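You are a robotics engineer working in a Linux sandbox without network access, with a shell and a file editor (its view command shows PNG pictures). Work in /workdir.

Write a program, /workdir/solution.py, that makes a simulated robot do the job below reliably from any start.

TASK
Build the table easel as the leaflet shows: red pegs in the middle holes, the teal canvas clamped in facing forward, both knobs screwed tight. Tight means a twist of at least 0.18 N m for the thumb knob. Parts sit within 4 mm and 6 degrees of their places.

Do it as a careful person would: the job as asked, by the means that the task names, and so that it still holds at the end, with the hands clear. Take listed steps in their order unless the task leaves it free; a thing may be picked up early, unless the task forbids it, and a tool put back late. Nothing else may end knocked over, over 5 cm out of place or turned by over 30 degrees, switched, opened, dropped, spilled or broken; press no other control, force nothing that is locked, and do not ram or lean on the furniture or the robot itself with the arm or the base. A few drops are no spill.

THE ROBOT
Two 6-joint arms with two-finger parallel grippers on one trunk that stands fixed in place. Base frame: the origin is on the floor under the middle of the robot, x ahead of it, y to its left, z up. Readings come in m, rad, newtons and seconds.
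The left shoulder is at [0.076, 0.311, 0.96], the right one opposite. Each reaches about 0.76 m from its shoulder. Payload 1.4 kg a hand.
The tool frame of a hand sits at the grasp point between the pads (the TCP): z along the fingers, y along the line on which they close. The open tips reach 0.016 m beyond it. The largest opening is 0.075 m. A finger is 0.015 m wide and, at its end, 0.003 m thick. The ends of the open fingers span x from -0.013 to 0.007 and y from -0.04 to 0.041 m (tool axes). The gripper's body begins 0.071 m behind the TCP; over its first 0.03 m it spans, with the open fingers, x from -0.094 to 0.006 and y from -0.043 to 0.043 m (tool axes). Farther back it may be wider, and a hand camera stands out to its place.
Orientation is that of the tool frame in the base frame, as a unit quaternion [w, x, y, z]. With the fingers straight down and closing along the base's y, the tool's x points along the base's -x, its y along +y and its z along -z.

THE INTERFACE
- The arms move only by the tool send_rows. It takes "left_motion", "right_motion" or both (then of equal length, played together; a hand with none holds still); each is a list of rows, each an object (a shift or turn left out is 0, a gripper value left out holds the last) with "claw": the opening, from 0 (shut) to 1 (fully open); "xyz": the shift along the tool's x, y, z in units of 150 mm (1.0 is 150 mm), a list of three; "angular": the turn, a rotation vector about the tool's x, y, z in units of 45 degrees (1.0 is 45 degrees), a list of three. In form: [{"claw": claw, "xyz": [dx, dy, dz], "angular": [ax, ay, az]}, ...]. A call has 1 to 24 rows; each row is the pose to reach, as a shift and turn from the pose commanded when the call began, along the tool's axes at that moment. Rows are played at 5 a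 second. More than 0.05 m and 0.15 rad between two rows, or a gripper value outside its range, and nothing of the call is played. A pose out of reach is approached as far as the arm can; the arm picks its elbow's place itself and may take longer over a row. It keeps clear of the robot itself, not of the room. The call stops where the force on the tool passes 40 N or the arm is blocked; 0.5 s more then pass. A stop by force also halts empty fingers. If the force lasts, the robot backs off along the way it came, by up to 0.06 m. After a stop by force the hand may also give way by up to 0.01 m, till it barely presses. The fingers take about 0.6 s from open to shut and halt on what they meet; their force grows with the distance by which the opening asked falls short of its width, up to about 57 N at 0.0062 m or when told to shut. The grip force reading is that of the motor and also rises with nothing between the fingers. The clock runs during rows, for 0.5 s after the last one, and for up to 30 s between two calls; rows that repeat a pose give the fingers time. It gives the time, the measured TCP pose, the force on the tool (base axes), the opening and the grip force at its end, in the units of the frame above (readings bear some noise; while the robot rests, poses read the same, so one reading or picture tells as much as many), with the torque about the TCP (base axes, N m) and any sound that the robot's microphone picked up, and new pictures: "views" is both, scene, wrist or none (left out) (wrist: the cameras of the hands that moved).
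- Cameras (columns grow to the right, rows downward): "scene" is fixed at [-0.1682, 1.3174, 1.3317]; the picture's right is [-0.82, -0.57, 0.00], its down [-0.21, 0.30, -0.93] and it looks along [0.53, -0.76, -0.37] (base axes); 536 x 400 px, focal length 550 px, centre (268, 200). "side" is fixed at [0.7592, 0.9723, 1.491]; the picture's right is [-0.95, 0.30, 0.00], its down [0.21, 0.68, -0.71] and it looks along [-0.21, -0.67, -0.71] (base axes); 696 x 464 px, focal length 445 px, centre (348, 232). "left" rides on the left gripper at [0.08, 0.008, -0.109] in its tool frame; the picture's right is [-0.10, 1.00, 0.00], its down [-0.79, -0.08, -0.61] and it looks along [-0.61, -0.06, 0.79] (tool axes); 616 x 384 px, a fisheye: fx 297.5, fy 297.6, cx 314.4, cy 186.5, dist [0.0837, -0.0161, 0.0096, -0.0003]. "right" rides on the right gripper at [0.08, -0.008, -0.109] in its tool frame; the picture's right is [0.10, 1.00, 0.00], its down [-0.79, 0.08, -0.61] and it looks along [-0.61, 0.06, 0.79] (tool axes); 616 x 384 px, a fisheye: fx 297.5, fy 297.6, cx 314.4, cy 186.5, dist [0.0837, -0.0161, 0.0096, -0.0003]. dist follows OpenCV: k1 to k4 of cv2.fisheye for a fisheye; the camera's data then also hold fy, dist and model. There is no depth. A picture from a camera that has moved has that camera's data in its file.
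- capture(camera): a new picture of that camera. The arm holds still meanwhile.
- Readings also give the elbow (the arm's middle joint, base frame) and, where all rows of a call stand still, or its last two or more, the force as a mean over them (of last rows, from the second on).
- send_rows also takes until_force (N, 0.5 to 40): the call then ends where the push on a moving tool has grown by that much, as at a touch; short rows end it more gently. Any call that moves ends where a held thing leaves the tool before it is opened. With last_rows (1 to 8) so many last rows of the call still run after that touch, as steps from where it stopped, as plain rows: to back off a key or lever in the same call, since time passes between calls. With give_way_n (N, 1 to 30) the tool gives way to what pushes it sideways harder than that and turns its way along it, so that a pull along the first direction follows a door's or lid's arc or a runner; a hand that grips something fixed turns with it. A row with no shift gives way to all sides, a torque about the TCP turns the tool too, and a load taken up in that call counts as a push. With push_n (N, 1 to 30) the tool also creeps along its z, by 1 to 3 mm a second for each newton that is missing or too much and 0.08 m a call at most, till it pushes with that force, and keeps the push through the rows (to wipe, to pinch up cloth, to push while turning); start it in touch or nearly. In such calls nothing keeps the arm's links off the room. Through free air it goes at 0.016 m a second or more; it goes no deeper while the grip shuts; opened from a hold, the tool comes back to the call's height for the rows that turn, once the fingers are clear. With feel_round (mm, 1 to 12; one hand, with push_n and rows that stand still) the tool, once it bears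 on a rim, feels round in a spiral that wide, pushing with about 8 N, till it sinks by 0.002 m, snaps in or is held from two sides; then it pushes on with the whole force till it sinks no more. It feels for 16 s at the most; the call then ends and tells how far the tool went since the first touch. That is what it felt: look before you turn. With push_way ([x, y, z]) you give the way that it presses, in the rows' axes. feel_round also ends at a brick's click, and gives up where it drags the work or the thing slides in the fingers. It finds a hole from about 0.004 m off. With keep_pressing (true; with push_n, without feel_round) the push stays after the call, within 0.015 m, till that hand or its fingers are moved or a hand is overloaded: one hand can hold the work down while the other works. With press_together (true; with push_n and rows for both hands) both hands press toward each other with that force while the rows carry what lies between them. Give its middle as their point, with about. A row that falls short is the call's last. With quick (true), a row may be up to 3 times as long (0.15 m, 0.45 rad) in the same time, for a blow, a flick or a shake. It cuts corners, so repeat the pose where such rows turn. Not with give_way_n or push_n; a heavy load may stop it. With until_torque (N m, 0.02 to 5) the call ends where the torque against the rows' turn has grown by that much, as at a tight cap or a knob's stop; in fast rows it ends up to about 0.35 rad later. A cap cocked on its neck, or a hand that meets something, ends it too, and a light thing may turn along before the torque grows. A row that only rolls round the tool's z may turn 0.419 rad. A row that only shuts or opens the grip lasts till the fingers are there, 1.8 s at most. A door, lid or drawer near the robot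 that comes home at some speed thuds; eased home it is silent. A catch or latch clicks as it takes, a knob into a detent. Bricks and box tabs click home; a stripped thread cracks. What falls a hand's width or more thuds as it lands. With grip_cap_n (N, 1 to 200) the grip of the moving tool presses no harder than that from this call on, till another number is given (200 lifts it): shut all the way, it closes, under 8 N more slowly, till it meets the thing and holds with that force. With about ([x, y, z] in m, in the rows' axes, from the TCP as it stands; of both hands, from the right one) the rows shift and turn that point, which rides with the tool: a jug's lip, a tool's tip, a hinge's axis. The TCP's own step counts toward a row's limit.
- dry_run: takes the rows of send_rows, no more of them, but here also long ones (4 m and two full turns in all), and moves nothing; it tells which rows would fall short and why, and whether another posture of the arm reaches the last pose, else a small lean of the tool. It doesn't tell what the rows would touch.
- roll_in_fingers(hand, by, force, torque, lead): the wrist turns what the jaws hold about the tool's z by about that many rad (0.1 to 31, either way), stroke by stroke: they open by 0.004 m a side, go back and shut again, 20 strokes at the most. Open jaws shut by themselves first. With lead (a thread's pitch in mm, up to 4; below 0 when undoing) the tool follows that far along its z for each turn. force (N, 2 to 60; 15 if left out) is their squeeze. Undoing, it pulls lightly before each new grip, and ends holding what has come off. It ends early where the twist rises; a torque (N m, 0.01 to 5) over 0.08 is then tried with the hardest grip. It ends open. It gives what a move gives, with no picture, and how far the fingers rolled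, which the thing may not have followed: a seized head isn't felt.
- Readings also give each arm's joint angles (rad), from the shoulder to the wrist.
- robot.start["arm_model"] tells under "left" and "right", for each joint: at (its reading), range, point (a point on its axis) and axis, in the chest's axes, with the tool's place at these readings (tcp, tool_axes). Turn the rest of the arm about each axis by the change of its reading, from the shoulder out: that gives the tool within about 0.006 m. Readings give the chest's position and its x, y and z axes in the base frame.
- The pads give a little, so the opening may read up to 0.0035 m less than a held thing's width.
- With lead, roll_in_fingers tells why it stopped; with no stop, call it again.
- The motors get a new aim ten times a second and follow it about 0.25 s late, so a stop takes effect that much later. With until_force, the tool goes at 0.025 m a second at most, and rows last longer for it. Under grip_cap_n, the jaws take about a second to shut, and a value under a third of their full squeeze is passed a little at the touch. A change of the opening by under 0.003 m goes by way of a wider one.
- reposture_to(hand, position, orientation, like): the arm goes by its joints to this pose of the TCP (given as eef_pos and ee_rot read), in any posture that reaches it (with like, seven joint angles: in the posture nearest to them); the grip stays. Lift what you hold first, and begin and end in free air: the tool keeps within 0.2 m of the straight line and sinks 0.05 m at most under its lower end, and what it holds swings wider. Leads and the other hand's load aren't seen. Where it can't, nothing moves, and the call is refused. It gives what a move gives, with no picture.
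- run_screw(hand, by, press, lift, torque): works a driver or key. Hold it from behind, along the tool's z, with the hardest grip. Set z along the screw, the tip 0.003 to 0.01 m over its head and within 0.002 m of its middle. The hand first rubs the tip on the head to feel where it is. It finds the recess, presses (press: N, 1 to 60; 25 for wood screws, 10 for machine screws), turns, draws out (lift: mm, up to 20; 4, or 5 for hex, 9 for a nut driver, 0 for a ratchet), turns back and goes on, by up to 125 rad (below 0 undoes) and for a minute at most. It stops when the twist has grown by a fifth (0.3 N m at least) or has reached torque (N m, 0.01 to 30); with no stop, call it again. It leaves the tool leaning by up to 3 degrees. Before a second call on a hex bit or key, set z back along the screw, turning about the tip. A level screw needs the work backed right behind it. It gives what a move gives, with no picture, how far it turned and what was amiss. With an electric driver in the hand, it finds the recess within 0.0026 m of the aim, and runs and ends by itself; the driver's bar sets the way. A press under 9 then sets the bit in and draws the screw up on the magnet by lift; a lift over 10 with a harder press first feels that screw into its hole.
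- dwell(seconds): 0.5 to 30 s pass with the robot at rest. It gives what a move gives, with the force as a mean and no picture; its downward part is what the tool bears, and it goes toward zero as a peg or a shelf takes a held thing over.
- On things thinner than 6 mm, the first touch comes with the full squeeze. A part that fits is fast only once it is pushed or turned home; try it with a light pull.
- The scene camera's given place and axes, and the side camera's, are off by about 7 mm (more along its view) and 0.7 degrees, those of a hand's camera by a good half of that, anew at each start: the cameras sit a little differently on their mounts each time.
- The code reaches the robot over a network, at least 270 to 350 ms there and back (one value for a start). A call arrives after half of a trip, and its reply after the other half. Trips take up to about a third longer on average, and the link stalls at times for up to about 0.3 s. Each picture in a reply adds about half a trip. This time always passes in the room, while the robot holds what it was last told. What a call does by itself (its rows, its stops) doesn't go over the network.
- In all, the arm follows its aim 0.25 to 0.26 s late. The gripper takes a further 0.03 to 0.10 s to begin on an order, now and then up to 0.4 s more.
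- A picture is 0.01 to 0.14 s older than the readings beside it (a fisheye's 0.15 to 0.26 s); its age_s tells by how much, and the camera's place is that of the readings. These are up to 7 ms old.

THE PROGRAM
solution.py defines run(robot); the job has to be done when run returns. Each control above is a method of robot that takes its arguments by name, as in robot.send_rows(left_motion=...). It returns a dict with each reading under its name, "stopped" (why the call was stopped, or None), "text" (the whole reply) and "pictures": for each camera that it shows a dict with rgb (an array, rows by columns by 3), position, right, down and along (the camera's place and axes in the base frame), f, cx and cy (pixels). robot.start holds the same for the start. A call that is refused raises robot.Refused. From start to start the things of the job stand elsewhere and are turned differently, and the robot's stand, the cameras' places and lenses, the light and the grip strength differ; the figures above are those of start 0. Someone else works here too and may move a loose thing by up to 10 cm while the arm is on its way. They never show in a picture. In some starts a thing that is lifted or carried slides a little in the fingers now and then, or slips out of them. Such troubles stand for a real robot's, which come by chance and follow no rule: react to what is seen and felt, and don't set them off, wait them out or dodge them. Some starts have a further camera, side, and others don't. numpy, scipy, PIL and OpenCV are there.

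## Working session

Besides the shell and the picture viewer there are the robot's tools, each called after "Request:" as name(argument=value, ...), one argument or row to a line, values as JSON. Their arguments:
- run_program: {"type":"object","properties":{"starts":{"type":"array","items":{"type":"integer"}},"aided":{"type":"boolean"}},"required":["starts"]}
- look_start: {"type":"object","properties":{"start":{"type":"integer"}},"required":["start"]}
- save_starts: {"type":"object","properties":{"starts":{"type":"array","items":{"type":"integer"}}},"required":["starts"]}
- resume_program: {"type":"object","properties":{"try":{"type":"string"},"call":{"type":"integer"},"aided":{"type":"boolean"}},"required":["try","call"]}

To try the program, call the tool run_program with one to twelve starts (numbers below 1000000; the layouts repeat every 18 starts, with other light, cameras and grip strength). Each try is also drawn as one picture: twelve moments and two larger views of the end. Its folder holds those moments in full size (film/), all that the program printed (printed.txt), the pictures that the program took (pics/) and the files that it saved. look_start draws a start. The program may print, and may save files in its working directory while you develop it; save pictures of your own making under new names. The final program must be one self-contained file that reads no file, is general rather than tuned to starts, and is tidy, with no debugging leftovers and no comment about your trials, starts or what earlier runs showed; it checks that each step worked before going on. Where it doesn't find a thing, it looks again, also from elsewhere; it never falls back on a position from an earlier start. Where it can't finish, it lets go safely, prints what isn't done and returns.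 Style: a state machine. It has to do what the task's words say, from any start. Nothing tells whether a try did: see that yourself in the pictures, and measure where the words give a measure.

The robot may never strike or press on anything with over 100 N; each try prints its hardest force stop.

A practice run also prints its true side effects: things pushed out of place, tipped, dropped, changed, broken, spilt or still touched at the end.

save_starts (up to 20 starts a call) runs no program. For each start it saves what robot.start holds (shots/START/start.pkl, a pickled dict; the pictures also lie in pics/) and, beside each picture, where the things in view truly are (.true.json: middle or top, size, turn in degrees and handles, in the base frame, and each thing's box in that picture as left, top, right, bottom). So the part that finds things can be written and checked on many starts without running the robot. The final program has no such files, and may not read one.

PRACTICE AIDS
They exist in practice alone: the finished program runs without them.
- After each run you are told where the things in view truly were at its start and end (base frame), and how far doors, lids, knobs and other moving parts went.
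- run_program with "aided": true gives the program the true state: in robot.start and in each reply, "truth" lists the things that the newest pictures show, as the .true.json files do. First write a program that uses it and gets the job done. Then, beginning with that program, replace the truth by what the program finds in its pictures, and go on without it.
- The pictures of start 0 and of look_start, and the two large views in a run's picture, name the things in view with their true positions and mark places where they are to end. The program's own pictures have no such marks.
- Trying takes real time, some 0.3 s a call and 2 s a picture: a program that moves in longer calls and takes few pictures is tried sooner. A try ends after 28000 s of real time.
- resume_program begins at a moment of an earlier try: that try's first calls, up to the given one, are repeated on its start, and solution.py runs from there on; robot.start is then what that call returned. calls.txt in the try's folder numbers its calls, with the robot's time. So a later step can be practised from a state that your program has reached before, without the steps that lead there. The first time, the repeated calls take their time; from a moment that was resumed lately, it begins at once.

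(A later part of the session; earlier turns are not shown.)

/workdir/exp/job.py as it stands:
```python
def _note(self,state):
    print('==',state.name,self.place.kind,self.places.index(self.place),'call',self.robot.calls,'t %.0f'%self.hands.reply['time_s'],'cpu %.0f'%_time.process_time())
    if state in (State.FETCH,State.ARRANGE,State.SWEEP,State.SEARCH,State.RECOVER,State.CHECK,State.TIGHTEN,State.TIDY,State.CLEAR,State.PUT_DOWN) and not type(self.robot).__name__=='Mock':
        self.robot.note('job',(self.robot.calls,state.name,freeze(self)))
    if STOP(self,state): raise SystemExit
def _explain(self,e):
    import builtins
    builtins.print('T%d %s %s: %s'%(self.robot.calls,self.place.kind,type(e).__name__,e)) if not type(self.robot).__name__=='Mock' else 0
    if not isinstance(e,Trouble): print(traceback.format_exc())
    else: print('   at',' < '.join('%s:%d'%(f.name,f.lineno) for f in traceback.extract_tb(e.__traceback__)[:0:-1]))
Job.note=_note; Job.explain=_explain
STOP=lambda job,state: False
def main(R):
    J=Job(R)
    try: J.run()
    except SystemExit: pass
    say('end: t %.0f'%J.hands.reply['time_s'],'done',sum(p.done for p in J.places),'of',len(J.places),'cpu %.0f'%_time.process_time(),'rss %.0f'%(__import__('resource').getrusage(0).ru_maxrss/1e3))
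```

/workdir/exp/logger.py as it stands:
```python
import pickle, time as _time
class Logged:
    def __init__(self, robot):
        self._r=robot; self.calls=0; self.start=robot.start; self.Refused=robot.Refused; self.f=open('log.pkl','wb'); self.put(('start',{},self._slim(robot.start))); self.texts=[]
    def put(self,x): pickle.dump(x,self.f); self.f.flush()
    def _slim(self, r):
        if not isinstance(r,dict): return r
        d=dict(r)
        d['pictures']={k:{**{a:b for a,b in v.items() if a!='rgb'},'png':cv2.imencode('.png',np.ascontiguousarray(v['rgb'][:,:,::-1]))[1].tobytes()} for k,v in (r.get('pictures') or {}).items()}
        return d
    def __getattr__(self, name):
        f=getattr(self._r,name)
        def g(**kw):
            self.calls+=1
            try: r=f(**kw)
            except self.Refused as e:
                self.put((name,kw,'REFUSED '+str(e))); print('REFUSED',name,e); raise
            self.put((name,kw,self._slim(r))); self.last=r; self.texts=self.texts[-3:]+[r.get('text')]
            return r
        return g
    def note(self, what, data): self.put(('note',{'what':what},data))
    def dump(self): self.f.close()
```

View /workdir/tmp/a.png

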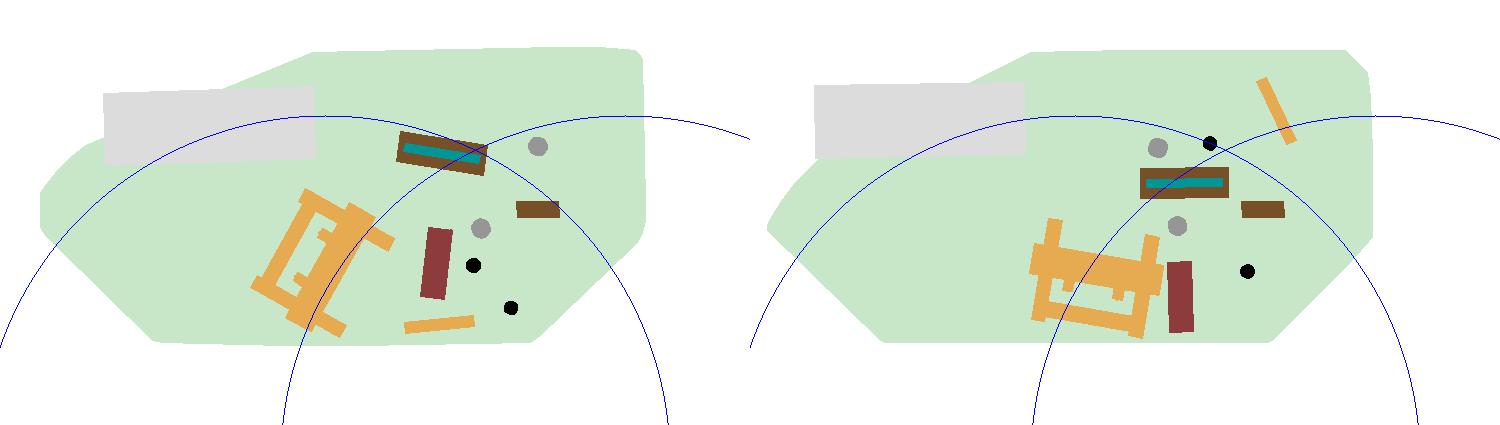

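```bash
cd /workdir; wc -l src/*.py; cat b.sh build.py; ls exp tmp | head -100
```

```text
   164 src/a_geom.py
   152 src/b_shapes.py
   108 src/c_parts.py
   221 src/d_vision.py
   307 src/e_belief.py
   319 src/f_motion.py
    87 src/g_survey.py
   211 src/ga_finding.py
   355 src/h_plans.py
   169 src/i_stand.py
   226 src/j_hands.py
   240 src/k_fitting.py
   135 src/l_screwing.py
   231 src/m_pushing.py
   482 src/n_job.py
  3407 total
#!/bin/bash
cd /workdir; python3 build.py src/*.py exp/logger.py exp/dev.py exp/job.py $@
import sys, re
def build(files, out='solution.py'):
    txt=''
    for f in files:
        s=open(f).read()
        s=re.sub(r'^from [a-z]_\w+ import \*\n','',s,flags=re.M)
        txt+=s.strip('\n')+'\n\n\n'
    open(out,'w').write(txt.rstrip('\n')+'\n')
    compile(txt,out,'exec')
    print('built',len(txt.splitlines()),'lines')
if __name__=='__main__': build(sys.argv[1:])
exp:
base.py
common.py
dev.py
e1.py
e10.py
e11.py
e12.py
e13.py
e14.py
e2.py
e3.py
e4.py
e5.py
e6.py
e7.py
e8.py
e9.py
job.py
logger.py
stop1.py

tmp:
a.png
a_geom_old.py
b.png
b1.pkl
c.png
cal_005_start0.pkl
cal_005_start18.pkl
cal_005_start36.pkl
d10.out
dA.out
dry0.txt
dry1.txt
dry10.txt
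dry11.txt
dry13.txt
dry14.txt
dry2.txt
dry3.txt
dry4.txt
dry5.txt
dry7.txt
dry9.txt
ed1.py
ed2.py
ed3.py
job10_F0.pkl
job10_F1.pkl
job10_F2.pkl
job10_F3.pkl
job10_F4.pkl
job10_F5.pkl
job3_F0.pkl
job3_F1.pkl
job3_F2.pkl
job3_F3.pkl
job3_F4.pkl
job3_F5.pkl
layouts.pkl
mon.txt
o1.txt
o14
o2.txt
o9
p.png
prof
s2.png
s3.png
scene0.png
scene1.png
side0.png
side1.png
```

```bash
cd /workdir; cat src/n_job.py
```

```text
from m_pushing import *

# ---------------------------------------------------------------- the job, as a state machine

MOST_TROUBLES, MOST_STEPS = 9, 40
DEPTH_ALLOWED, SIDE_ALLOWED, TURN_ALLOWED = 0.0025, 0.0025, rad(4)


class State(enum.Enum):
    """Each state is the method of Job with its name, and returns the next state."""
    SURVEY = "find all things on the table"
    CHOOSE = "decide what is to be done next"
    SEARCH = "look for a thing that is not where it was"
    SWEEP = "push a part to where a hand can take it"
    ARRANGE = "slide the easel to where the hands can work on it"
    CLEAR = "move a part out of the way"
    FETCH = "pick up the next part"
    PUT_DOWN = "put a held part back on the table"
    FIT = "put the held part into its place"
    CHECK = "see whether the part is home, and push it home if not"
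    TIGHTEN = "screw a knob tight"
    TIDY = "push a block back to where it stood"
    INSPECT = "look the finished easel over"
    RECOVER = "get the hands free after a trouble"
    LEAVE = "let go, take the hands away and report"
    DONE = "done"


class Job:
    def __init__(self, robot):
        self.robot, self.hands = robot, Hands(robot)
        self.belief, self.planner, self.arms = self.hands.belief, self.hands.planner, self.hands.arms
        self.steps = leaflet_steps()
        self.places = sum(self.steps, [])
        self.place, self.hold, self.fitting, self.obstacle = self.places[0], None, None, None
        self.shunned, self.keep_out, self.goal, self.arranged = [], [], None, False
        self.count = collections.Counter()

    def run(self):
        state = State.SURVEY
        while state is not State.DONE:
            self.count["steps", self.place] += 1
            self.note(state)  #D
            try:
                state = getattr(self, state.name.lower())()
            except Exception as trouble:
                print(f"Trouble while trying to {state.value}: {trouble}")
                self.explain(trouble)  #D
                self.count["troubles", self.place] += 1
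                state = State.LEAVE if self.worn_out() else State.RECOVER

    def worn_out(self):
        return (self.count["troubles", self.place] > MOST_TROUBLES
                or self.count["steps", self.place] > MOST_STEPS * (1 + (self.place is self.places[0])))

    # ---- what is known

    def held(self):
        return next((body for body in self.belief.bodies if isinstance(body.parent, Arm)), None)

    def lost(self):
        return [body for body in self.belief.bodies
                if body.missed >= LOST and body.kind != "leaflet" and body is not self.held()]

    def loose(self, kind):
        return [body for body in self.belief.all(kind) if body.parent is None]

    def loose_parts(self, without):
        return [body for body in self.planner.movable(without) if body.kind != "foot"]

    def open_places(self):
        """The places of the leaflet's current step that are still to be done."""
        return next(filter(None, ([place for place in step if not place.done] for step in self.steps)), [])

    def is_home(self, place):
        offset, angle = misplacement(place.body, place)
        print("  misplacement", place.kind, offset * 1e3, "%.1f" % np.degrees(angle))  #D
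        side = max(abs(offset[0]), abs(offset[1]) - 0.001) * (place.kind == "canvas")
        return offset[2] < DEPTH_ALLOWED and side < SIDE_ALLOWED and (angle < TURN_ALLOWED or place.kind in ROUND)

    def gone_by_then(self, body):
        """What will be out of the way, or can be moved away, when the body's turn comes."""
        later = body.kind in ("clamp", "rail", "knob", "cup")
        return self.planner.movable(body) + self.belief.all("canvas") * later

    def out_of_reach(self):
        """The parts that no hand can pick up where they lie; for those being pushed, at ease."""
        kinds = ("canvas", "peg", "ledge", "clamp", "rail", "knob", "cup") if self.loose("upright") else [self.place.kind]
        return [body for kind in kinds for body in self.loose(kind)
                if best_worth(self.planner.all_picks(body, self.gone_by_then(body)))
                < (0.6 if 0 < self.count["pushes", body] < 8 else 0.35)]

    def strayed_blocks(self):
        return [block for block in self.belief.bodies if "block" in block.kind
                and homeness(block, block.pose) < 0 and not self.belief.riders(block)]

    # ---- looking

    def survey(self):
        hands, belief = self.hands, self.belief
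        views = []
        if not belief.bodies:
            if hands.reply is self.robot.start:
                views = [View(self.arms, hand, self.robot.start["pictures"][hand]) for hand in HANDS]
            for view in views:
                belief.seat_camera(view)
            for arm in list(self.arms.values())[::-1]:
                hands.park(hands.other(arm))
                for posture in SURVEY[arm.hand]:
                    hands.travel(arm, rad(posture))
                    views.append(hands.picture(arm))
        for count in (0, 4, 6):
            views += hands.cover(table_points(belief, WHOLE_TABLE), count)
            missing = take_stock(belief, views)
            hands.read(hands.reply)
            if not set(missing) - {"leaflet", "peg block"}:
                for body in belief.bodies:
                    body.home = body.pose
                self.count["surveyed"] += 1
                return State.CHOOSE
        raise Trouble("not found: " + ", ".join(missing))

    def search(self):
        hands, belief = self.hands, self.belief
        body = max(self.lost(), key=lambda b: (b.kind == "foot", b.shape.radius))
        place = next((p for p in self.places if p.body is body), None)
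        if not place and body.kind == self.place.kind and norm(body.middle - self.seat(self.place)[:3, 3]) < 0.25:
            place = self.place
        views = []
        if place:
            arm = min(self.arms.values(), key=lambda a: norm(body.middle - arm_base(a.hand)))
            views = hands.views_of(arm, [belief.foot, body], self.seat(place)[:3, 3])
        x, y, _ = body.middle
        for region in ((x - 0.15, x + 0.15, y - 0.15, y + 0.15), WHOLE_TABLE):
            views += hands.cover(table_points(belief, region), 3 if region is not WHOLE_TABLE else 8)
            margin = body.shape.radius * vec(-1, 1, -1, 1)
            found = find_again(belief, views, body, region + margin, place)
            hands.read(hands.reply)
            if found:
                break
        print("  search", body.kind, found, body.middle * 1e3, "on easel" * (body.parent is belief.foot), tr(hands.robot.last, body.kind))  #D
        body.missed = self.count["swept", self.place] = 0
        if place:
            place.body, place.done = body if body.parent is belief.foot else None, place.done and body.parent is belief.foot
        if not found and body.kind == self.place.kind:
            raise Trouble(f"the {body.kind} is nowhere to be seen")
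        return State.CHOOSE

    # ---- deciding

    def seat(self, place):
        return self.belief.foot.pose @ place.local

    def choose(self):
        if not self.count["surveyed"]:
            return State.SURVEY
        if self.worn_out():
            return State.LEAVE
        if self.lost():
            return State.SEARCH
        places = self.open_places()
        if places and self.place not in places:
            self.place, self.shunned = places[0], []
        unswept = places and not self.place.body and not self.count["swept", self.place]
        if self.held() and not (unswept and self.held().kind == "upright"):
            return State.PUT_DOWN
        if unswept:
            return State.SWEEP
        if places and self.place.body:
            return State.TIGHTEN if self.place.kind == "knob" else State.CHECK
        if self.strayed_blocks() and self.count["tidied"] < 8:
            return State.TIDY
        return State.FETCH if places else State.INSPECT

    # ---- getting parts and easel within reach

    def sweep(self):
        stick, far = self.held(), self.out_of_reach()
        print("  far", [(b.kind, b.middle * 1e3) for b in far])  #D
        held = [[Pusher(stick.parent, self.hands.as_held(stick).grasp)]] if stick else []
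        sticks = [[Pusher(arm, grasp) for grasp in STICK_GRASPS] for arm in self.arms.values() if self.loose("upright")]
        fingers = [[Pusher(arm)] for arm in self.arms.values()]
        for sets, lenient in itertools.product((held, sticks, fingers), (False, True)):
            for pushers, body in itertools.product(sets, [body for body in far if self.count["pushes", body] < 12]):
                pushes = self.freeing_push(body, pushers, lenient)
                uses = sorted((Hold(push.arm, push.pusher.grasp, np.eye(4), max(push.worth, 0) + 0.4) for push in pushes),
                              key=lambda hold: -hold.worth)
                if not pushes:
                    continue
                if sets is held or sets is fingers and not stick:
                    pushes[0].make(self.hands)
                elif stick:
                    self.put_away(stick, uses * (sets is sticks))
                elif not self.take(self.loose("upright"), uses, STICK_GRASPS):
                    continue
                self.count["pushes", body] += 1
                return State.CHOOSE
        self.count["swept", self.place] += 1
        return State.CHOOSE

    def freeing_push(self, body, pushers, lenient):
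        """A push toward where the body can be picked up; if lenient, once other parts are gone."""
        belief = self.belief
        pushed = belief.all("canvas block")[0] if body.kind == "canvas" else body
        offset = inv(pushed.pose) @ body.pose
        gone = [b for b in self.gone_by_then(body) if lenient or b.kind in ("canvas", "upright", "ledge")]
        obstacles = belief.placed([body, pushed, *gone, *self.arms.values()])
        if pushed is body and not lenient:
            obstacles += [(block.shape, block.pose @ turn(EZ, s * SKEWS[-1]))
                          for block in belief.all("canvas block") for s in BOTH]

        def worth_at(poses):
            worth = pick_worth(body.kind, poses @ offset, obstacles, 0.01 if pushed is body else 0.004)
            return worth if pushed is body else np.where(worth > 0, 2 + worth + 2 * homeness(pushed, poses), -1)

        return next_push(belief, pushed, pushers, worth_at, 6 if lenient else 3)

    def take(self, bodies, uses, more=()):
        """Pick one of the bodies up with one of these holds, or else put it where that can be
        done. Tells whether either was possible."""
        planner = self.planner
        picks = {body: planner.all_picks(body) + (planner.picks(body, body.pose, choices=more) if more else [])
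                 for body in bodies}
        options = [(*pair, None, body) for body in bodies for pair in planner.pairs(picks[body], uses)[:1]]
        if max((option[0] for option in options), default=0) < 0.8:
            for body in bodies:
                stop = picks[body] and not self.direct(body.kind) and planner.stopover(body, picks[body], uses)
                if stop:
                    options.append((stop[0] - 0.2 - 0.3 * self.count["stops", body], *stop[1:], body))
        if not options:
            return False
        worth, hold, spot, body = max(options, key=lambda option: option[0])
        print("  take", body.kind, "%.2f" % worth, hold.arm.hand, (GRASPS[body.kind] + list(more)).index(hold.grasp), "skew %.0f" % np.degrees(hold.skew), "" if spot is None else spot[:3, 3] * 1e3)  #D
        self.pick(body, hold)
        if spot is not None:
            self.count["stops", body] += 1
            self.hands.set_down(body, spot)
        return True

    def direct(self, kind):
        """Whether such a part should go to the easel without being set down on the way. The canvas
        should, as it could topple; each dead end calls for the other way."""
        return (self.count["dead ends", kind] + (kind == "canvas")) % 2 == 1

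    def pick(self, body, hold):
        self.hold = body, hold.arm, hold.grasp
        self.hands.pick(body, hold)

    def put_away(self, body, uses):
        held = [self.hands.as_held(body)]
        stop = (uses and self.planner.stopover(body, held, uses)
                or self.planner.stopover(body, held, self.planner.any_hold(body.kind) + held))
        if not stop:
            raise Trouble(f"there is no spot on the table for the {body.kind}")
        self.hands.set_down(body, stop[2])

    def put_down(self):
        body = self.held()
        self.put_away(body, self.planner.fittings(body, self.place) if body.kind == self.place.kind else [])
        return State.CHOOSE

    def fetch(self):
        planner, bodies = self.planner, self.loose(self.place.kind)
        options = {place: planner.fittings(bodies[0], place) for place in self.open_places() if not place.body}
        if best_worth(options[self.place]) < 0.35 < max(map(best_worth, options.values())):
            self.place = max(options, key=lambda place: best_worth(options[place]))
        uses, arranged, self.arranged = options[self.place], self.arranged, False
        print("  fetch", self.place.kind, "%.2f" % best_worth(uses), arranged)  #D
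        if not arranged and self.prospect(lenient=True) < 0:
            return State.ARRANGE
        if best_worth(uses) > 0.2 and self.take(bodies, uses):
            return State.FIT if self.held() else State.CHOOSE
        return self.unblock(bodies)

    def unblock(self, bodies):
        """Find what keeps the hands from picking up or from fitting a part, and have it moved."""
        planner, options = self.planner, []
        for body in bodies:
            picks = planner.all_picks(body, planner.movable(body))
            uses = planner.fittings(body, self.place, ignored=self.loose_parts(body))
            paths = pick_path(body.pose), fit_path(self.place, self.seat(self.place))
            ways = [(worth, pick, next(use for use in uses if (use.arm, use.grasp) == (pick.arm, pick.grasp)))
                    for worth, pick in planner.pairs(picks, uses)[:8]]
            if not self.direct(body.kind):
                ways += [(min(pick.worth, use.worth) - 0.2, pick, use) for pick in picks[:4] for use in uses[:2]]
            for worth, *holds in ways:
                blockers = [b for hold, path in zip(holds, paths) for b in planner.blockers(body, hold, path)
                            if b.kind != "foot" or path is paths[0]]
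                if blockers:
                    zones = [swept_by(hold, path) for hold, path in zip(holds, paths)]
                    options.append((worth - 0.3 * len(blockers), blockers, zones))
        if not options:
            self.count["dead ends", self.place.kind] += 1
            raise Trouble(f"no hand can bring the {self.place.kind} to its place")
        _, blockers, zones = max(options, key=lambda option: option[0])
        self.obstacle, self.goal = min(blockers, key=lambda b: (b.kind != "foot", b.middle[0])), None
        self.keep_out = zones[0] + zones[1] * (self.obstacle.kind != "foot")
        return State.ARRANGE if self.obstacle.kind == "foot" else State.CLEAR

    def clear(self):
        body, planner = self.obstacle, self.planner
        picks = planner.all_picks(body)
        stop = picks and planner.stopover(body, picks, planner.any_hold(body.kind), self.keep_out)
        print("  clear", body.kind, stop and stop[2][:3, 3] * 1e3)  #D
        if not stop:
            self.shunned += [self.goal] if self.goal is not None else []
            raise Trouble(f"the {body.kind} is in the way and cannot be moved")
        self.pick(body, stop[1])
        self.hands.set_down(body, stop[2])
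        return State.CHOOSE

    def prospect(self, lenient):
        """Above 0 if the current place can be worked on with the easel standing as it does;
        if lenient, once the loose parts are moved out of the way."""
        planner, place = self.planner, self.place
        body = place.body or self.loose(place.kind)[0]
        if place.kind == "knob":
            stroke = Screwing(self.hands, body, place).best_stroke()
            if place.body or stroke.length < 1.6 * SHORTEST_STROKE:
                return stroke.length - 1.6 * SHORTEST_STROKE
        ignored = self.loose_parts(body) * lenient
        uses = planner.fittings(body, place, ignored=ignored)
        if self.direct(place.kind):
            return max([worth for body in self.loose(place.kind)
                        for worth, _ in planner.pairs(planner.all_picks(body, ignored), uses)] + [0]) - 0.35
        return best_worth(uses) - 0.35

    def reach(self, place, body):
        """How the stand of the easel suits this place, and the picking up of this body for it."""
        tools = fitting_tools(place, self.places[:self.places.index(place)])
        tools, zones = {arm: tools for arm in self.arms.values()}, {}
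        picks = self.planner.all_picks(body, self.planner.movable(body)) if body else []
        for arm in tools if picks else []:
            if self.direct(place.kind):
                mine = [pick for pick in picks if pick.arm is arm and any(pick.grasp is t[0] for t in tools[arm])]
                tools[arm] = [tool for tool in tools[arm] if any(pick.grasp is tool[0] for pick in mine)]
                zones[arm] = mine and swept_by(mine[0], pick_path(body.pose))
            elif norm((body.middle - arm_base(picks[0].arm.hand))[:2]) > 0.58:
                zones[arm] = swept_by(picks[0], pick_path(body.pose))
        return Reach(tools, zones)

    def best_way(self, stands):
        """The way to a stand that suits the current place, if possible with nothing to move aside."""
        foot, options = self.belief.foot, []
        todo = [self.place] + [place for place in self.places if not place.done and place is not self.place]
        now, loose = foot.local, {kind: iter(sorted(self.loose(kind), key=lambda b: b.middle[0])) for kind in GRASPS}
        reaches = [self.reach(place, None if place.body else next(loose[place.kind], None)) for place in todo]
        keep_out, self.keep_out = self.keep_out * (self.obstacle is foot), []
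        for way in itertools.islice(stands.ways(reaches, self.shunned, keep_out), 12):
            foot.local = way[-1]
            try:
                merit = sum(self.prospect(lenient) > 0 for lenient in (True, False))
            finally:
                foot.local = now
            print("   way", len(way), way[-1][:2, 3] * 1e3, "%.0f" % np.degrees(yaw_of(way[-1])), merit, [b.kind for b in stands.in_the_way(way)])  #D
            options.append((merit - 0.15 * len(options), way))
            if merit == 2:
                break
        if not options:
            raise Trouble("the easel cannot be slid to a better stand")
        return max(options, key=lambda option: option[0])[1]

    def arrange(self):
        foot, planner = self.belief.foot, self.planner
        stands = Stands(self.belief, foot)
        way = self.best_way(stands)
        self.goal, blockers = way[-1], stands.in_the_way(way)
        swept = [(shape, T @ local) for T in way[::2] + way[-1:] for shape, local in stands.easel]
        while len(way) > 1 and not blockers:
            found = sliding_hold(planner, foot, way)
            if not found:
                found = sliding_hold(planner, foot, way, planner.movable(foot))
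                blockers = found and planner.blockers(foot, found[0], pick_path(foot.pose) + way[:found[1]])
                if not blockers:
                    self.shunned.append(way[-1])
                    raise Trouble("no hand can slide the easel that way")
                swept += swept_by(found[0], way[:found[1]])
                break
            hold, count = found
            print("  slide", hold.arm.hand, GRASPS["foot"].index(hold.grasp), count, "of", len(way))  #D
            self.hold = foot, hold.arm, hold.grasp
            self.hands.slide(foot, hold, way[:count])
            way = way[count - 1:]
            if apart(foot.pose, way[0])[0] > 0.015 or apart(foot.pose, way[0])[1] > rad(10):
                return State.CHOOSE
        if blockers:
            self.obstacle, self.keep_out = min(blockers, key=lambda b: b.middle[0]), swept
            return State.CLEAR
        self.arranged = True
        return State.CHOOSE

    # ---- building

    def fit(self):
        self.fitting = (Screwing if self.place.kind == "knob" else Fitting)(self.hands, self.held(), self.place)
        self.fitting.install()
        return State.CHOOSE

    def check(self):
        place = self.place
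        self.fitting = Fitting(self.hands, place.body, place)
        if not self.is_home(place):
            self.fitting.look_over()
        if self.is_home(place) or self.count["reseated", place] == 3:
            place.done = True
        elif place.body.missed < LOST:
            self.count["reseated", place] += 1
            self.fitting.reseat()
        return State.CHOOSE

    def tighten(self):
        self.fitting = Screwing(self.hands, self.place.body, self.place)
        try:
            self.fitting.tighten()
        except Unsuited:
            self.shunned.append(self.belief.foot.pose)
            return State.ARRANGE
        self.place.done = True
        return State.CHOOSE

    def tidy(self):
        block = self.strayed_blocks()[0]
        self.count["tidied"] += 1
        for arm in sorted(self.arms.values(), key=lambda a: norm(block.middle - arm_base(a.hand))):
            for push in next_push(self.belief, block, [Pusher(arm)], lambda poses: homeness(block, poses) - 0.1):
                push.make(self.hands)
                return State.CHOOSE
        return State.CHOOSE

    def inspect(self):
        belief = self.belief
        for arm in self.arms.values():
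            self.hands.park(self.hands.other(arm))
            self.hands.views_of(arm, [belief.foot, belief.all("canvas")[0]], belief.all("canvas")[0].middle, 1)
        amiss = [place for place in self.places if not self.is_home(place) or place.body.missed >= LOST]
        self.count["inspections"] += 1
        if amiss and self.count["inspections"] < 3:
            for place in amiss:
                place.done = False
            return State.CHOOSE
        return State.LEAVE

    # ---- when something has gone wrong, and at the end

    def recover(self):
        hands, belief, body, fitting = self.hands, self.belief, self.held(), self.fitting
        if self.hold:
            self.planner.failed[self.hold] += 1
        self.hold = self.fitting = None
        if body and body.parent.opening < 0.004:
            belief.put(body, None, laid_flat(body, body.pose), ON_TABLE)
            body.missed = LOST
        elif body and fitting and fitting.body is body and fitting.entered:
            fitting.release()
        elif body and fitting and fitting.body is body and fitting.at_entry():
            fitting.back_out(HOVER)
        for arm in self.arms.values():
            if hands.room(arm).gaps(arm.q)[0] < 0.012:
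                if not belief.held(arm):
                    hands.jaws_to(arm, opening_for(arm.opening, 0.005))
                hands.withdraw(arm)
        if fitting and fitting.body is self.held():
            self.count["retries", body] += 1
            if self.count["retries", body] % (4 if body.kind == "canvas" else 2):
                return State.FIT
        return State.CHOOSE

    def leave(self):
        for step in (self.recover, lambda: self.held() and self.put_down(),
                     *(functools.partial(self.hands.park, arm) for arm in self.arms.values())):
            try:
                step()
            except Exception as trouble:
                print(f"Trouble while leaving: {trouble}")
        undone = [place.kind for place in self.places if not place.done or not self.is_home(place)]
        undone += [f"{block.kind} back in its place" for block in self.strayed_blocks()]
        print("Not done: " + ", ".join(undone) if undone else "The easel is built.")
        return State.DONE


def run(robot):
    Job(robot).run()
```

```bash
cd /workdir; cat src/h_plans.py
```

```text
from g_survey import *

# ---------------------------------------------------------------- where to take hold of the parts

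TIP_REACH, TIP_HALF_WIDTH = 0.0154, 0.0065
LIFT = 0.04
HOVER = 0.018
CELL = 0.0025
BLOCK_SHIFT, BLOCK_TURN = 0.043, rad(26)
SKEWS = rad((8, 16, 24))
FIXED = ("peg block", "canvas block", "canvas", "leaflet")


class Grasp:
    """The tool's pose in a part's frame, the part's width there, and how unwelcome it is."""

    def __init__(self, T, width, cost):
        self.T, self.width, self.cost = T, width, cost


def grasps(point, closing, up, tilts, below, width, cost=0.0):
    """Grasps of a point from above, tilted about the closing line, with the fingertips reaching
    so far below the point."""
    found = []
    for tilt in rad(tilts):
        z = -up * np.cos(tilt) + np.cross(closing, up) * np.sin(tilt)
        ahead = min((below - TIP_HALF_WIDTH * abs(np.sin(tilt))) / np.cos(tilt), TIP_REACH)
        found += [Grasp(frame(point + z * (ahead - TIP_REACH), z, s * closing), width,
                        cost + 0.02 * tilt ** 2) for s in BOTH]
    return found


def edge_grasps(tilt, height):
    """Grasps of the canvas by the strips that stand out beside the uprights."""
    found = []
    for side, s in itertools.product(BOTH, BOTH):
        z = vec(-side * np.cos(tilt), 0, -np.sin(tilt))
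        tip = vec(side * (0.0635 + TIP_HALF_WIDTH * np.sin(tilt)), 0, height)
        found.append(Grasp(frame(tip - TIP_REACH * z, z, s * EY), 0.016, 0.03 * tilt))
    return found


def corner_grasps(x, tilt):
    """Grasps of a runner of the foot by the corner that stands out behind the back bar."""
    z = vec(0, -np.sin(tilt), -np.cos(tilt))
    return [Grasp(frame(vec(x, 0.0926, 0.027) - (TIP_REACH + 0.0035) * z, z, s * EX), 0.028, 0.3)
            for s in BOTH]


TILTS = (-52, -45, -35, -20, 0, 20, 35, 45, 52)
SOME_TILTS = (-45, -22, 0, 22, 45)
GRASPS = {
    "upright": [g for z in (0.07, 0.085, 0.105, 0.13)
                for g in grasps(vec(0, 0, z), EX, EY, (-45, -30, -15, 0, 15, 30), 0.005, 0.020,
                                2 * abs(z - 0.085))],
    "peg": (grasps(vec(0, 0, 0.009), EX, EY, TILTS, 0.0065, 0.014)
            + grasps(vec(0, 0, -0.002), EZ, EY, (0, 20, 35, 45, 52), 0.0065, 0.036, 0.2)
            + grasps(vec(0, 0, 0.009), EX, EZ, (0, 15, 30, 45), 0.006, 0.014)),
    "ledge": [g for x in (-0.11, -0.095, -0.08, -0.04, 0, 0.04, 0.08, 0.095, 0.11)
              for g in grasps(vec(x, 0, 0.007), EY, EZ, TILTS, 0.0055, 0.058, abs(x))],
    "canvas": [g for tilt in (0, 15, 30, 45, 60, 75, 90) for z in (0.06, 0.086)[tilt > 45:]
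               for g in edge_grasps(rad(tilt), z)],
    "clamp": [g for x in (-0.055, -0.035, -0.015, 0, 0.015, 0.035, 0.055)
              for g in grasps(vec(x, 0, 0.010), EY, EZ, TILTS, 0.008, 0.048, 2 * abs(x))],
    "rail": [g for x in (0, 0.025, 0.05)
             for g in grasps(vec(x, 0, 0.006), EY, EZ, TILTS, 0.005, 0.022, 3 * x)],
    "knob": grasps(vec(0, 0, 0.012), EY, EZ, (0, 15, 25, 35, 45, 52), 0.007, 0.0275),
    "cup": grasps(vec(0, 0, 0.022), EY, EZ, (0, 20, 35, 45, 52), 0.006, 0.038),
    "foot": ([g for x in (-0.05, 0, 0.05)
              for g in grasps(vec(x, 0.0776, 0.02), EY, EZ, SOME_TILTS, 0.015, 0.030, abs(x) + 0.03)]
             + [g for x in (-0.099, 0.099) for y in (-0.088, 0.035)
                for g in grasps(vec(x, y, 0.02), EX, EZ, SOME_TILTS, 0.012, 0.028, 0.1)]
             + [g for x in (-0.099, 0.099) for tilt in (25, 38, 50) for g in corner_grasps(x, rad(tilt))]
             + [Grasp(BAR @ g.T, g.width, g.cost)
                for g in grasps(vec(0, 0, -0.015), EY, EZ, SOME_TILTS[1:-1], 0.02, 0.038)]),
}


def opening_for(width, room_each_side):
    return min(width + 2 * room_each_side, FULL_OPENING)


def ease(spare):
    """What it is worth that the joints keep this far from their limits; below 0: not feasible."""
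    return np.where(spare > 0.04, 0.3 + 0.7 * np.tanh(spare / 0.2), -1.0)


def nominal_spare(hand, poses):
    """The room that the joints have at these poses of the tool, leaving the arm's errors aside."""
    q, bend = inverse(hand, poses)
    return np.minimum(joint_room(q), bend - 0.1)


class Hold:
    """A way for an arm to hold a part: a grasp, the part's spin in it, and what it is worth."""

    def __init__(self, arm, grasp, spin, worth, skew=0.0):
        self.arm, self.grasp, self.spin, self.worth, self.skew = arm, grasp, spin, worth, skew
        self.T, self.gap = spin @ grasp.T, FAR

    def opening(self, room_each_side):
        return opening_for(self.grasp.width + 0.025 * abs(self.skew), room_each_side)


def best_worth(holds):
    return max((hold.worth for hold in holds), default=-1.0)


def reachable_holds(arm, kind, choices, path):
    """The holds, best first, with which the arm can follow this path of the part."""
    if not choices:
        return []
    tools = SPINS[kind] @ np.array([g.T for g in choices])[:, None]
    Q, spare = arm.solve(np.array(path)[:, None, None] @ tools)
    worth = ease(spare.min(0)) - 0.03 * (Q[0, ..., 4:] ** 2).sum(-1)
    holds = [Hold(arm, choices[i], SPINS[kind][j], worth[i, j] - choices[i].cost)
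             for i, j in np.argwhere(worth > 0)]
    return sorted(holds, key=lambda hold: -hold.worth)


def skewed_holds(arm, kind, choices, T, skew):
    """Holds with the jaws askew on a lying part, which turns into line as they shut."""
    holds, up = [], T[2, :3]
    for grasp in choices:
        spin = SPINS[kind][np.argmin((T @ SPINS[kind] @ grasp.T)[:, 2, 2]
                                     + np.abs((T @ SPINS[kind] @ grasp.T)[:, 2, 1]))]
        for spin in SPINS[kind] if len(SPINS[kind]) == 2 else [spin]:
            pivot = apply(spin @ grasp.T, 0.01 * EZ)
            spin = shift(*pivot) @ turn(up, skew) @ shift(*-pivot) @ spin
            worth = ease(arm.solve(np.array(pick_path(T)) @ spin @ grasp.T)[1].min())
            if worth > 0:
                holds.append(Hold(arm, grasp, spin, worth - grasp.cost - 0.8 * abs(skew), skew))
    return holds


def off(T, distance):
    """The pose of a part that is drawn back from T along its own z axis."""
    return T @ shift(0, 0, distance)


def laid_flat(body, T):
    """The pose nearest to T in which the body lies on the table."""
    lying = LYING[body.kind]
    options = [T @ spin @ inv(lying) for spin in SPINS[body.kind]]
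    best = max(options, key=lambda option: option[2, 2])
    level = turn(EZ, np.arctan2(best[1, 0] - best[0, 1], best[0, 0] + best[1, 1])) @ lying
    offset = apply(T, body.shape.middle) - apply(level, body.shape.middle)
    return moved(level, vec(offset[0], offset[1], TABLE_Z))


def pick_path(T, way=EZ):
    return [moved(T, z * way) for z in (0, 0.012, LIFT)]


def level_tools(kind, grasp):
    """The tool's poses for this grasp that come from above, with level jaws, as the part lies."""
    tools = SPINS[kind] @ grasp.T
    vertical = (LYING[kind] @ tools)[:, 2]
    return tools[(np.abs(vertical[:, 1]) < 0.2) & (vertical[:, 2] < 0.1)]


def fit_path(place, seat):
    return [off(seat, d) for d in np.linspace(0, place.entry + HOVER, 3 + int(place.entry / 0.04))]


def fitting_tools(place, earlier):
    """The grasps that can be had from the table, each with the tool's poses in the foot's frame
    at which it leaves the hand clear of the easel all the way in."""
    standing = shift(0, 0, TABLE_Z)
    easel = [(SHAPES["foot"], standing)] + [(SHAPES[p.kind], standing @ p.local) for p in earlier]
    found = []
    for grasp in GRASPS[place.kind]:
        tools, opening = SPINS[place.kind] @ grasp.T, opening_for(grasp.width, 0.007)
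        lying = standing @ LYING[place.kind] @ shift(0, 0, 0.006 * (place.kind == "canvas"))
        if hand_gaps(lying @ tools, opening, [], True).max() < 0.003:
            continue
        for T in fit_path(place, standing @ place.local):
            tools = tools[hand_gaps(T @ tools, opening, easel) > 0.002] if len(tools) else tools
        found += [(grasp, place.local @ tool, off(place.local, place.entry + HOVER) @ tool)
                  for tool in tools[::1 + len(tools) // 7]]
    return found


def fitting_worth(arm, tools, feet):
    """For each pose of the foot, the worth of the best of these tools for the arm."""
    spare = np.minimum(*(arm.solve(feet[:, None] @ np.array([tool[k] for tool in tools]))[1] for k in (1, 2)))
    return (ease(spare) - [tool[0].cost for tool in tools]).max(1)


def placed_as(bodies):
    return [(body.shape, body.pose) for body in bodies]


def thinned(points):
    """One of the points for each small cell of space."""
    return points[np.unique(np.round(points / 0.012), axis=0, return_index=True)[1]]


def clearance_map(placed):
    """Over a grid on the table, the distance to the nearest of these placed shapes."""
    free = np.ones((480, 800), np.uint8)
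    for shape, T in placed:
        for solid in shape.solids:
            cells = (apply(T, solid.corners)[:, 1::-1] + vec(0.9, 0)) / CELL
            cv2.fillConvexPoly(free, cv2.convexHull(np.round(cells).astype(np.int32)), 0)
    return cv2.distanceTransform(free, cv2.DIST_L2, 5) * CELL


def clearance_at(grid, x, y):
    return grid[np.clip(np.round(x / CELL).astype(int), 0, len(grid) - 1),
                np.clip(np.round((y + 0.9) / CELL).astype(int), 0, grid.shape[1] - 1)]


def homeness(block, poses):
    """Above 0 for the poses that are near enough to where a block stood at first."""
    E = inv(block.home) @ poses
    return np.minimum(1 - np.linalg.norm(E[..., :2, 3], axis=-1) / BLOCK_SHIFT,
                      1 - np.arcsin(np.minimum(np.abs(E[..., 1, 0]), 1)) / BLOCK_TURN)


def swept_by(hold, path):
    """The room that the hand takes along a part's path, as (shape, pose)."""
    return [(shape, T @ hold.T) for T in path for shape in (jaws(50), PALM, CAMERA)]


class Planner:
    """Chooses arms, grasps and spots on the table. Holds that have failed are worth less."""

    def __init__(self, belief):
        self.belief, self.failed = belief, collections.Counter()

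    def clear_holds(self, holds, body, path, least_gap, ignored=()):
        """Those of the holds that keep the hand clear of all else along the part's path; each
        is charged for coming close."""
        rest = self.belief.placed([body, *ignored, *self.belief.arms.values()])
        own = [(b.shape, path[0] @ inv(body.pose) @ b.pose) for b in self.belief.bodies
               if b is body or b.parent is body]
        found, groups = [], {}
        for hold in holds:
            groups.setdefault((hold.arm, hold.opening(0.007)), []).append(hold)
        for (arm, opening), group in groups.items():
            tips = lowest(jaws(round(opening * 1000)), path[0] @ np.array([hold.T for hold in group]))
            group = [hold for hold, z in zip(group, tips) if z > -0.0015]
            for T in path:
                if not group:
                    break
                Q = arm.solve(T @ np.array([hold.T for hold in group]))[0]
                gaps = Room(arm, opening, rest + own * (T is path[0])).gaps(Q, True)
                for hold, gap in zip(group, gaps):
                    hold.gap = min(gap, hold.gap)
                group = [hold for hold in group if hold.gap > least_gap]
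            for hold in group:
                hold.worth -= 60 * max(0.0065 - hold.gap, 0) + 0.25 * self.failed[body, arm, hold.grasp]
            found += group
        return sorted(found, key=lambda hold: -hold.worth)

    def holds_along(self, body, path, least_gap, choices=None, arms=None, ignored=()):
        holds = [hold for arm in arms or self.belief.arms.values()
                 for hold in reachable_holds(arm, body.kind, choices or GRASPS[body.kind], path)]
        return self.clear_holds(holds, body, path, least_gap, ignored)

    def picks(self, body, T, **options):
        """The ways to pick the body up, or to set it down, at the pose T."""
        return self.holds_along(body, pick_path(T), 0.003, **options)

    def fittings(self, body, place, **options):
        """The ways to hold the body while it goes into its place."""
        seat = self.belief.foot.pose @ place.local
        return self.holds_along(body, fit_path(place, seat), 0.0008, **options)

    def all_picks(self, body, ignored=()):
        """The ways to pick the body up where it is; if none is easy, also those with the jaws askew."""
        picks = self.picks(body, body.pose, ignored=ignored)
        if body.pose[2, 2] > 0.9 and body.kind in ROUND or best_worth(picks) > 0.7 and body.kind != "canvas":
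            return picks
        choices = [grasp for grasp in GRASPS[body.kind] if grasp.width == GRASPS[body.kind][0].width]
        holds = [hold for arm in self.belief.arms.values() for skew in SKEWS for s in BOTH
                 for hold in skewed_holds(arm, body.kind, choices, body.pose, s * skew)]
        picks += self.clear_holds(holds, body, pick_path(body.pose), 0.003, ignored)
        block = self.belief.block_under(body)
        for pick in picks if block else []:
            turned_along = body.pose @ pick.T @ inv(body.pose @ pick.grasp.T) @ block.pose
            pick.worth -= np.clip(0.25 - homeness(block, turned_along), 0, 0.3)
        return sorted(picks, key=lambda hold: -hold.worth)

    def movable(self, body):
        """The things on the table, other than this body, that may be put elsewhere."""
        return [b for b in self.belief.bodies if b is not body and b.parent is None and b.kind not in FIXED]

    def blockers(self, body, hold, path):
        """The movable things that stand in the way of a hold along the body's path."""
        Q = hold.arm.solve(np.array(path) @ hold.T)[0]
        return [other for other in self.movable(body) if Room(
            hold.arm, hold.opening(0.007), [(b.shape, b.pose) for b in self.belief.bodies
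                                            if b is other or b.parent is other]).gaps(Q, True).min() < hold.gap - 1e-4]

    def any_hold(self, kind):
        return [Hold(arm, grasp, np.eye(4), 1.0) for arm in self.belief.arms.values() for grasp in GRASPS[kind]]

    @staticmethod
    def pairs(picks, ends):
        """Picks that suit one of the holds at the other end, best first, with what both are worth."""
        best = {(hold.arm, hold.grasp): hold.worth for hold in ends[::-1]}
        found = [(min(pick.worth, best[pick.arm, pick.grasp]) + 0.2 * (pick.worth + best[pick.arm, pick.grasp]), pick)
                 for pick in picks if (pick.arm, pick.grasp) in best]
        return sorted(found, key=lambda item: -item[0])

    def free_spots(self, body, keep_out):
        """Poses at which the body would lie on the table with room all round, and that room."""
        random, table, count = self.belief.random, self.belief.table, int(2000 + 1e5 * body.shape.radius)
        poses = np.tile(np.eye(4), (count, 1, 1))
        poses[:, :3, :3] = axis_turns(2, random.uniform(-np.pi, np.pi, count))
        poses[:, :3, 3] = random.uniform((0.22, -0.45, TABLE_Z), (0.72, 0.7, TABLE_Z), (count, 3))
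        poses[:count // 10] = laid_flat(body, body.last_rest) @ inv(LYING[body.kind]) @ np.array(
            [flat(*random.normal(0, 0.01, 2), 0, random.normal(0, 0.1)) for _ in range(count // 10)])
        poses[:, 2, 3] = TABLE_Z
        poses = poses @ LYING[body.kind]
        grid = clearance_map(self.belief.placed([body, *self.belief.arms.values()]))
        for point in thinned(body.shape.probes):
            points = poses[:, :3] @ np.r_[point, 1]
            poses = poses[(table.depth(points) < -0.025) & (clearance_at(grid, *points.T[:2]) > 0.01)]
        poses = poses[:1500]
        room = np.full(len(poses), 0.05)
        for shape, T in self.belief.placed([body]) + list(keep_out):
            room = np.minimum(room, shape_gap(body.shape, poses, shape, T, 0.05))
            poses, room = poses[room > 0.012], room[room > 0.012]
        return poses, room

    @staticmethod
    def reach_at(kind, spots, holds):
        """For each spot, the worth of the best of these holds there, by the arms' reach alone."""
        worth = np.full(len(spots), -1.0)
        best = {(hold.arm, hold.grasp): hold.worth for hold in holds[::-1]}
        for (arm, grasp), value in best.items():
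            tools = level_tools(kind, grasp)
            if len(tools):
                spare = nominal_spare(arm.hand, spots[:, None] @ tools).max(1)
                worth = np.maximum(worth, np.minimum(ease(spare) - grasp.cost, value))
        return worth

    def stopover(self, body, picks, uses, keep_out=()):
        """A pick and a spot on the table from which the body can be taken up again with one of
        the holds that are of use, as (worth, pick, spot); None if there is none."""
        spots, room = self.free_spots(body, keep_out)
        worth = np.minimum(self.reach_at(body.kind, spots, picks), self.reach_at(body.kind, spots, uses))
        far = np.linalg.norm(spots[:, :3, 3] - body.pose[:3, 3], axis=1)
        found, choices = [], list({hold.grasp: None for hold in picks + uses})
        for k in np.argsort(-(worth + 4 * room - 0.1 * far))[:min(40, np.sum(worth > 0))]:
            there = self.picks(body, spots[k], choices=choices)
            before, after = self.pairs(picks, there), self.pairs(there, uses)
            if before and after:
                found.append((min(before[0][0], after[0][0]) + 4 * room[k] - 0.2, before[0][1], spots[k]))
            if len(found) == 4:
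                break
        return max(found, key=lambda item: item[0], default=None)
```

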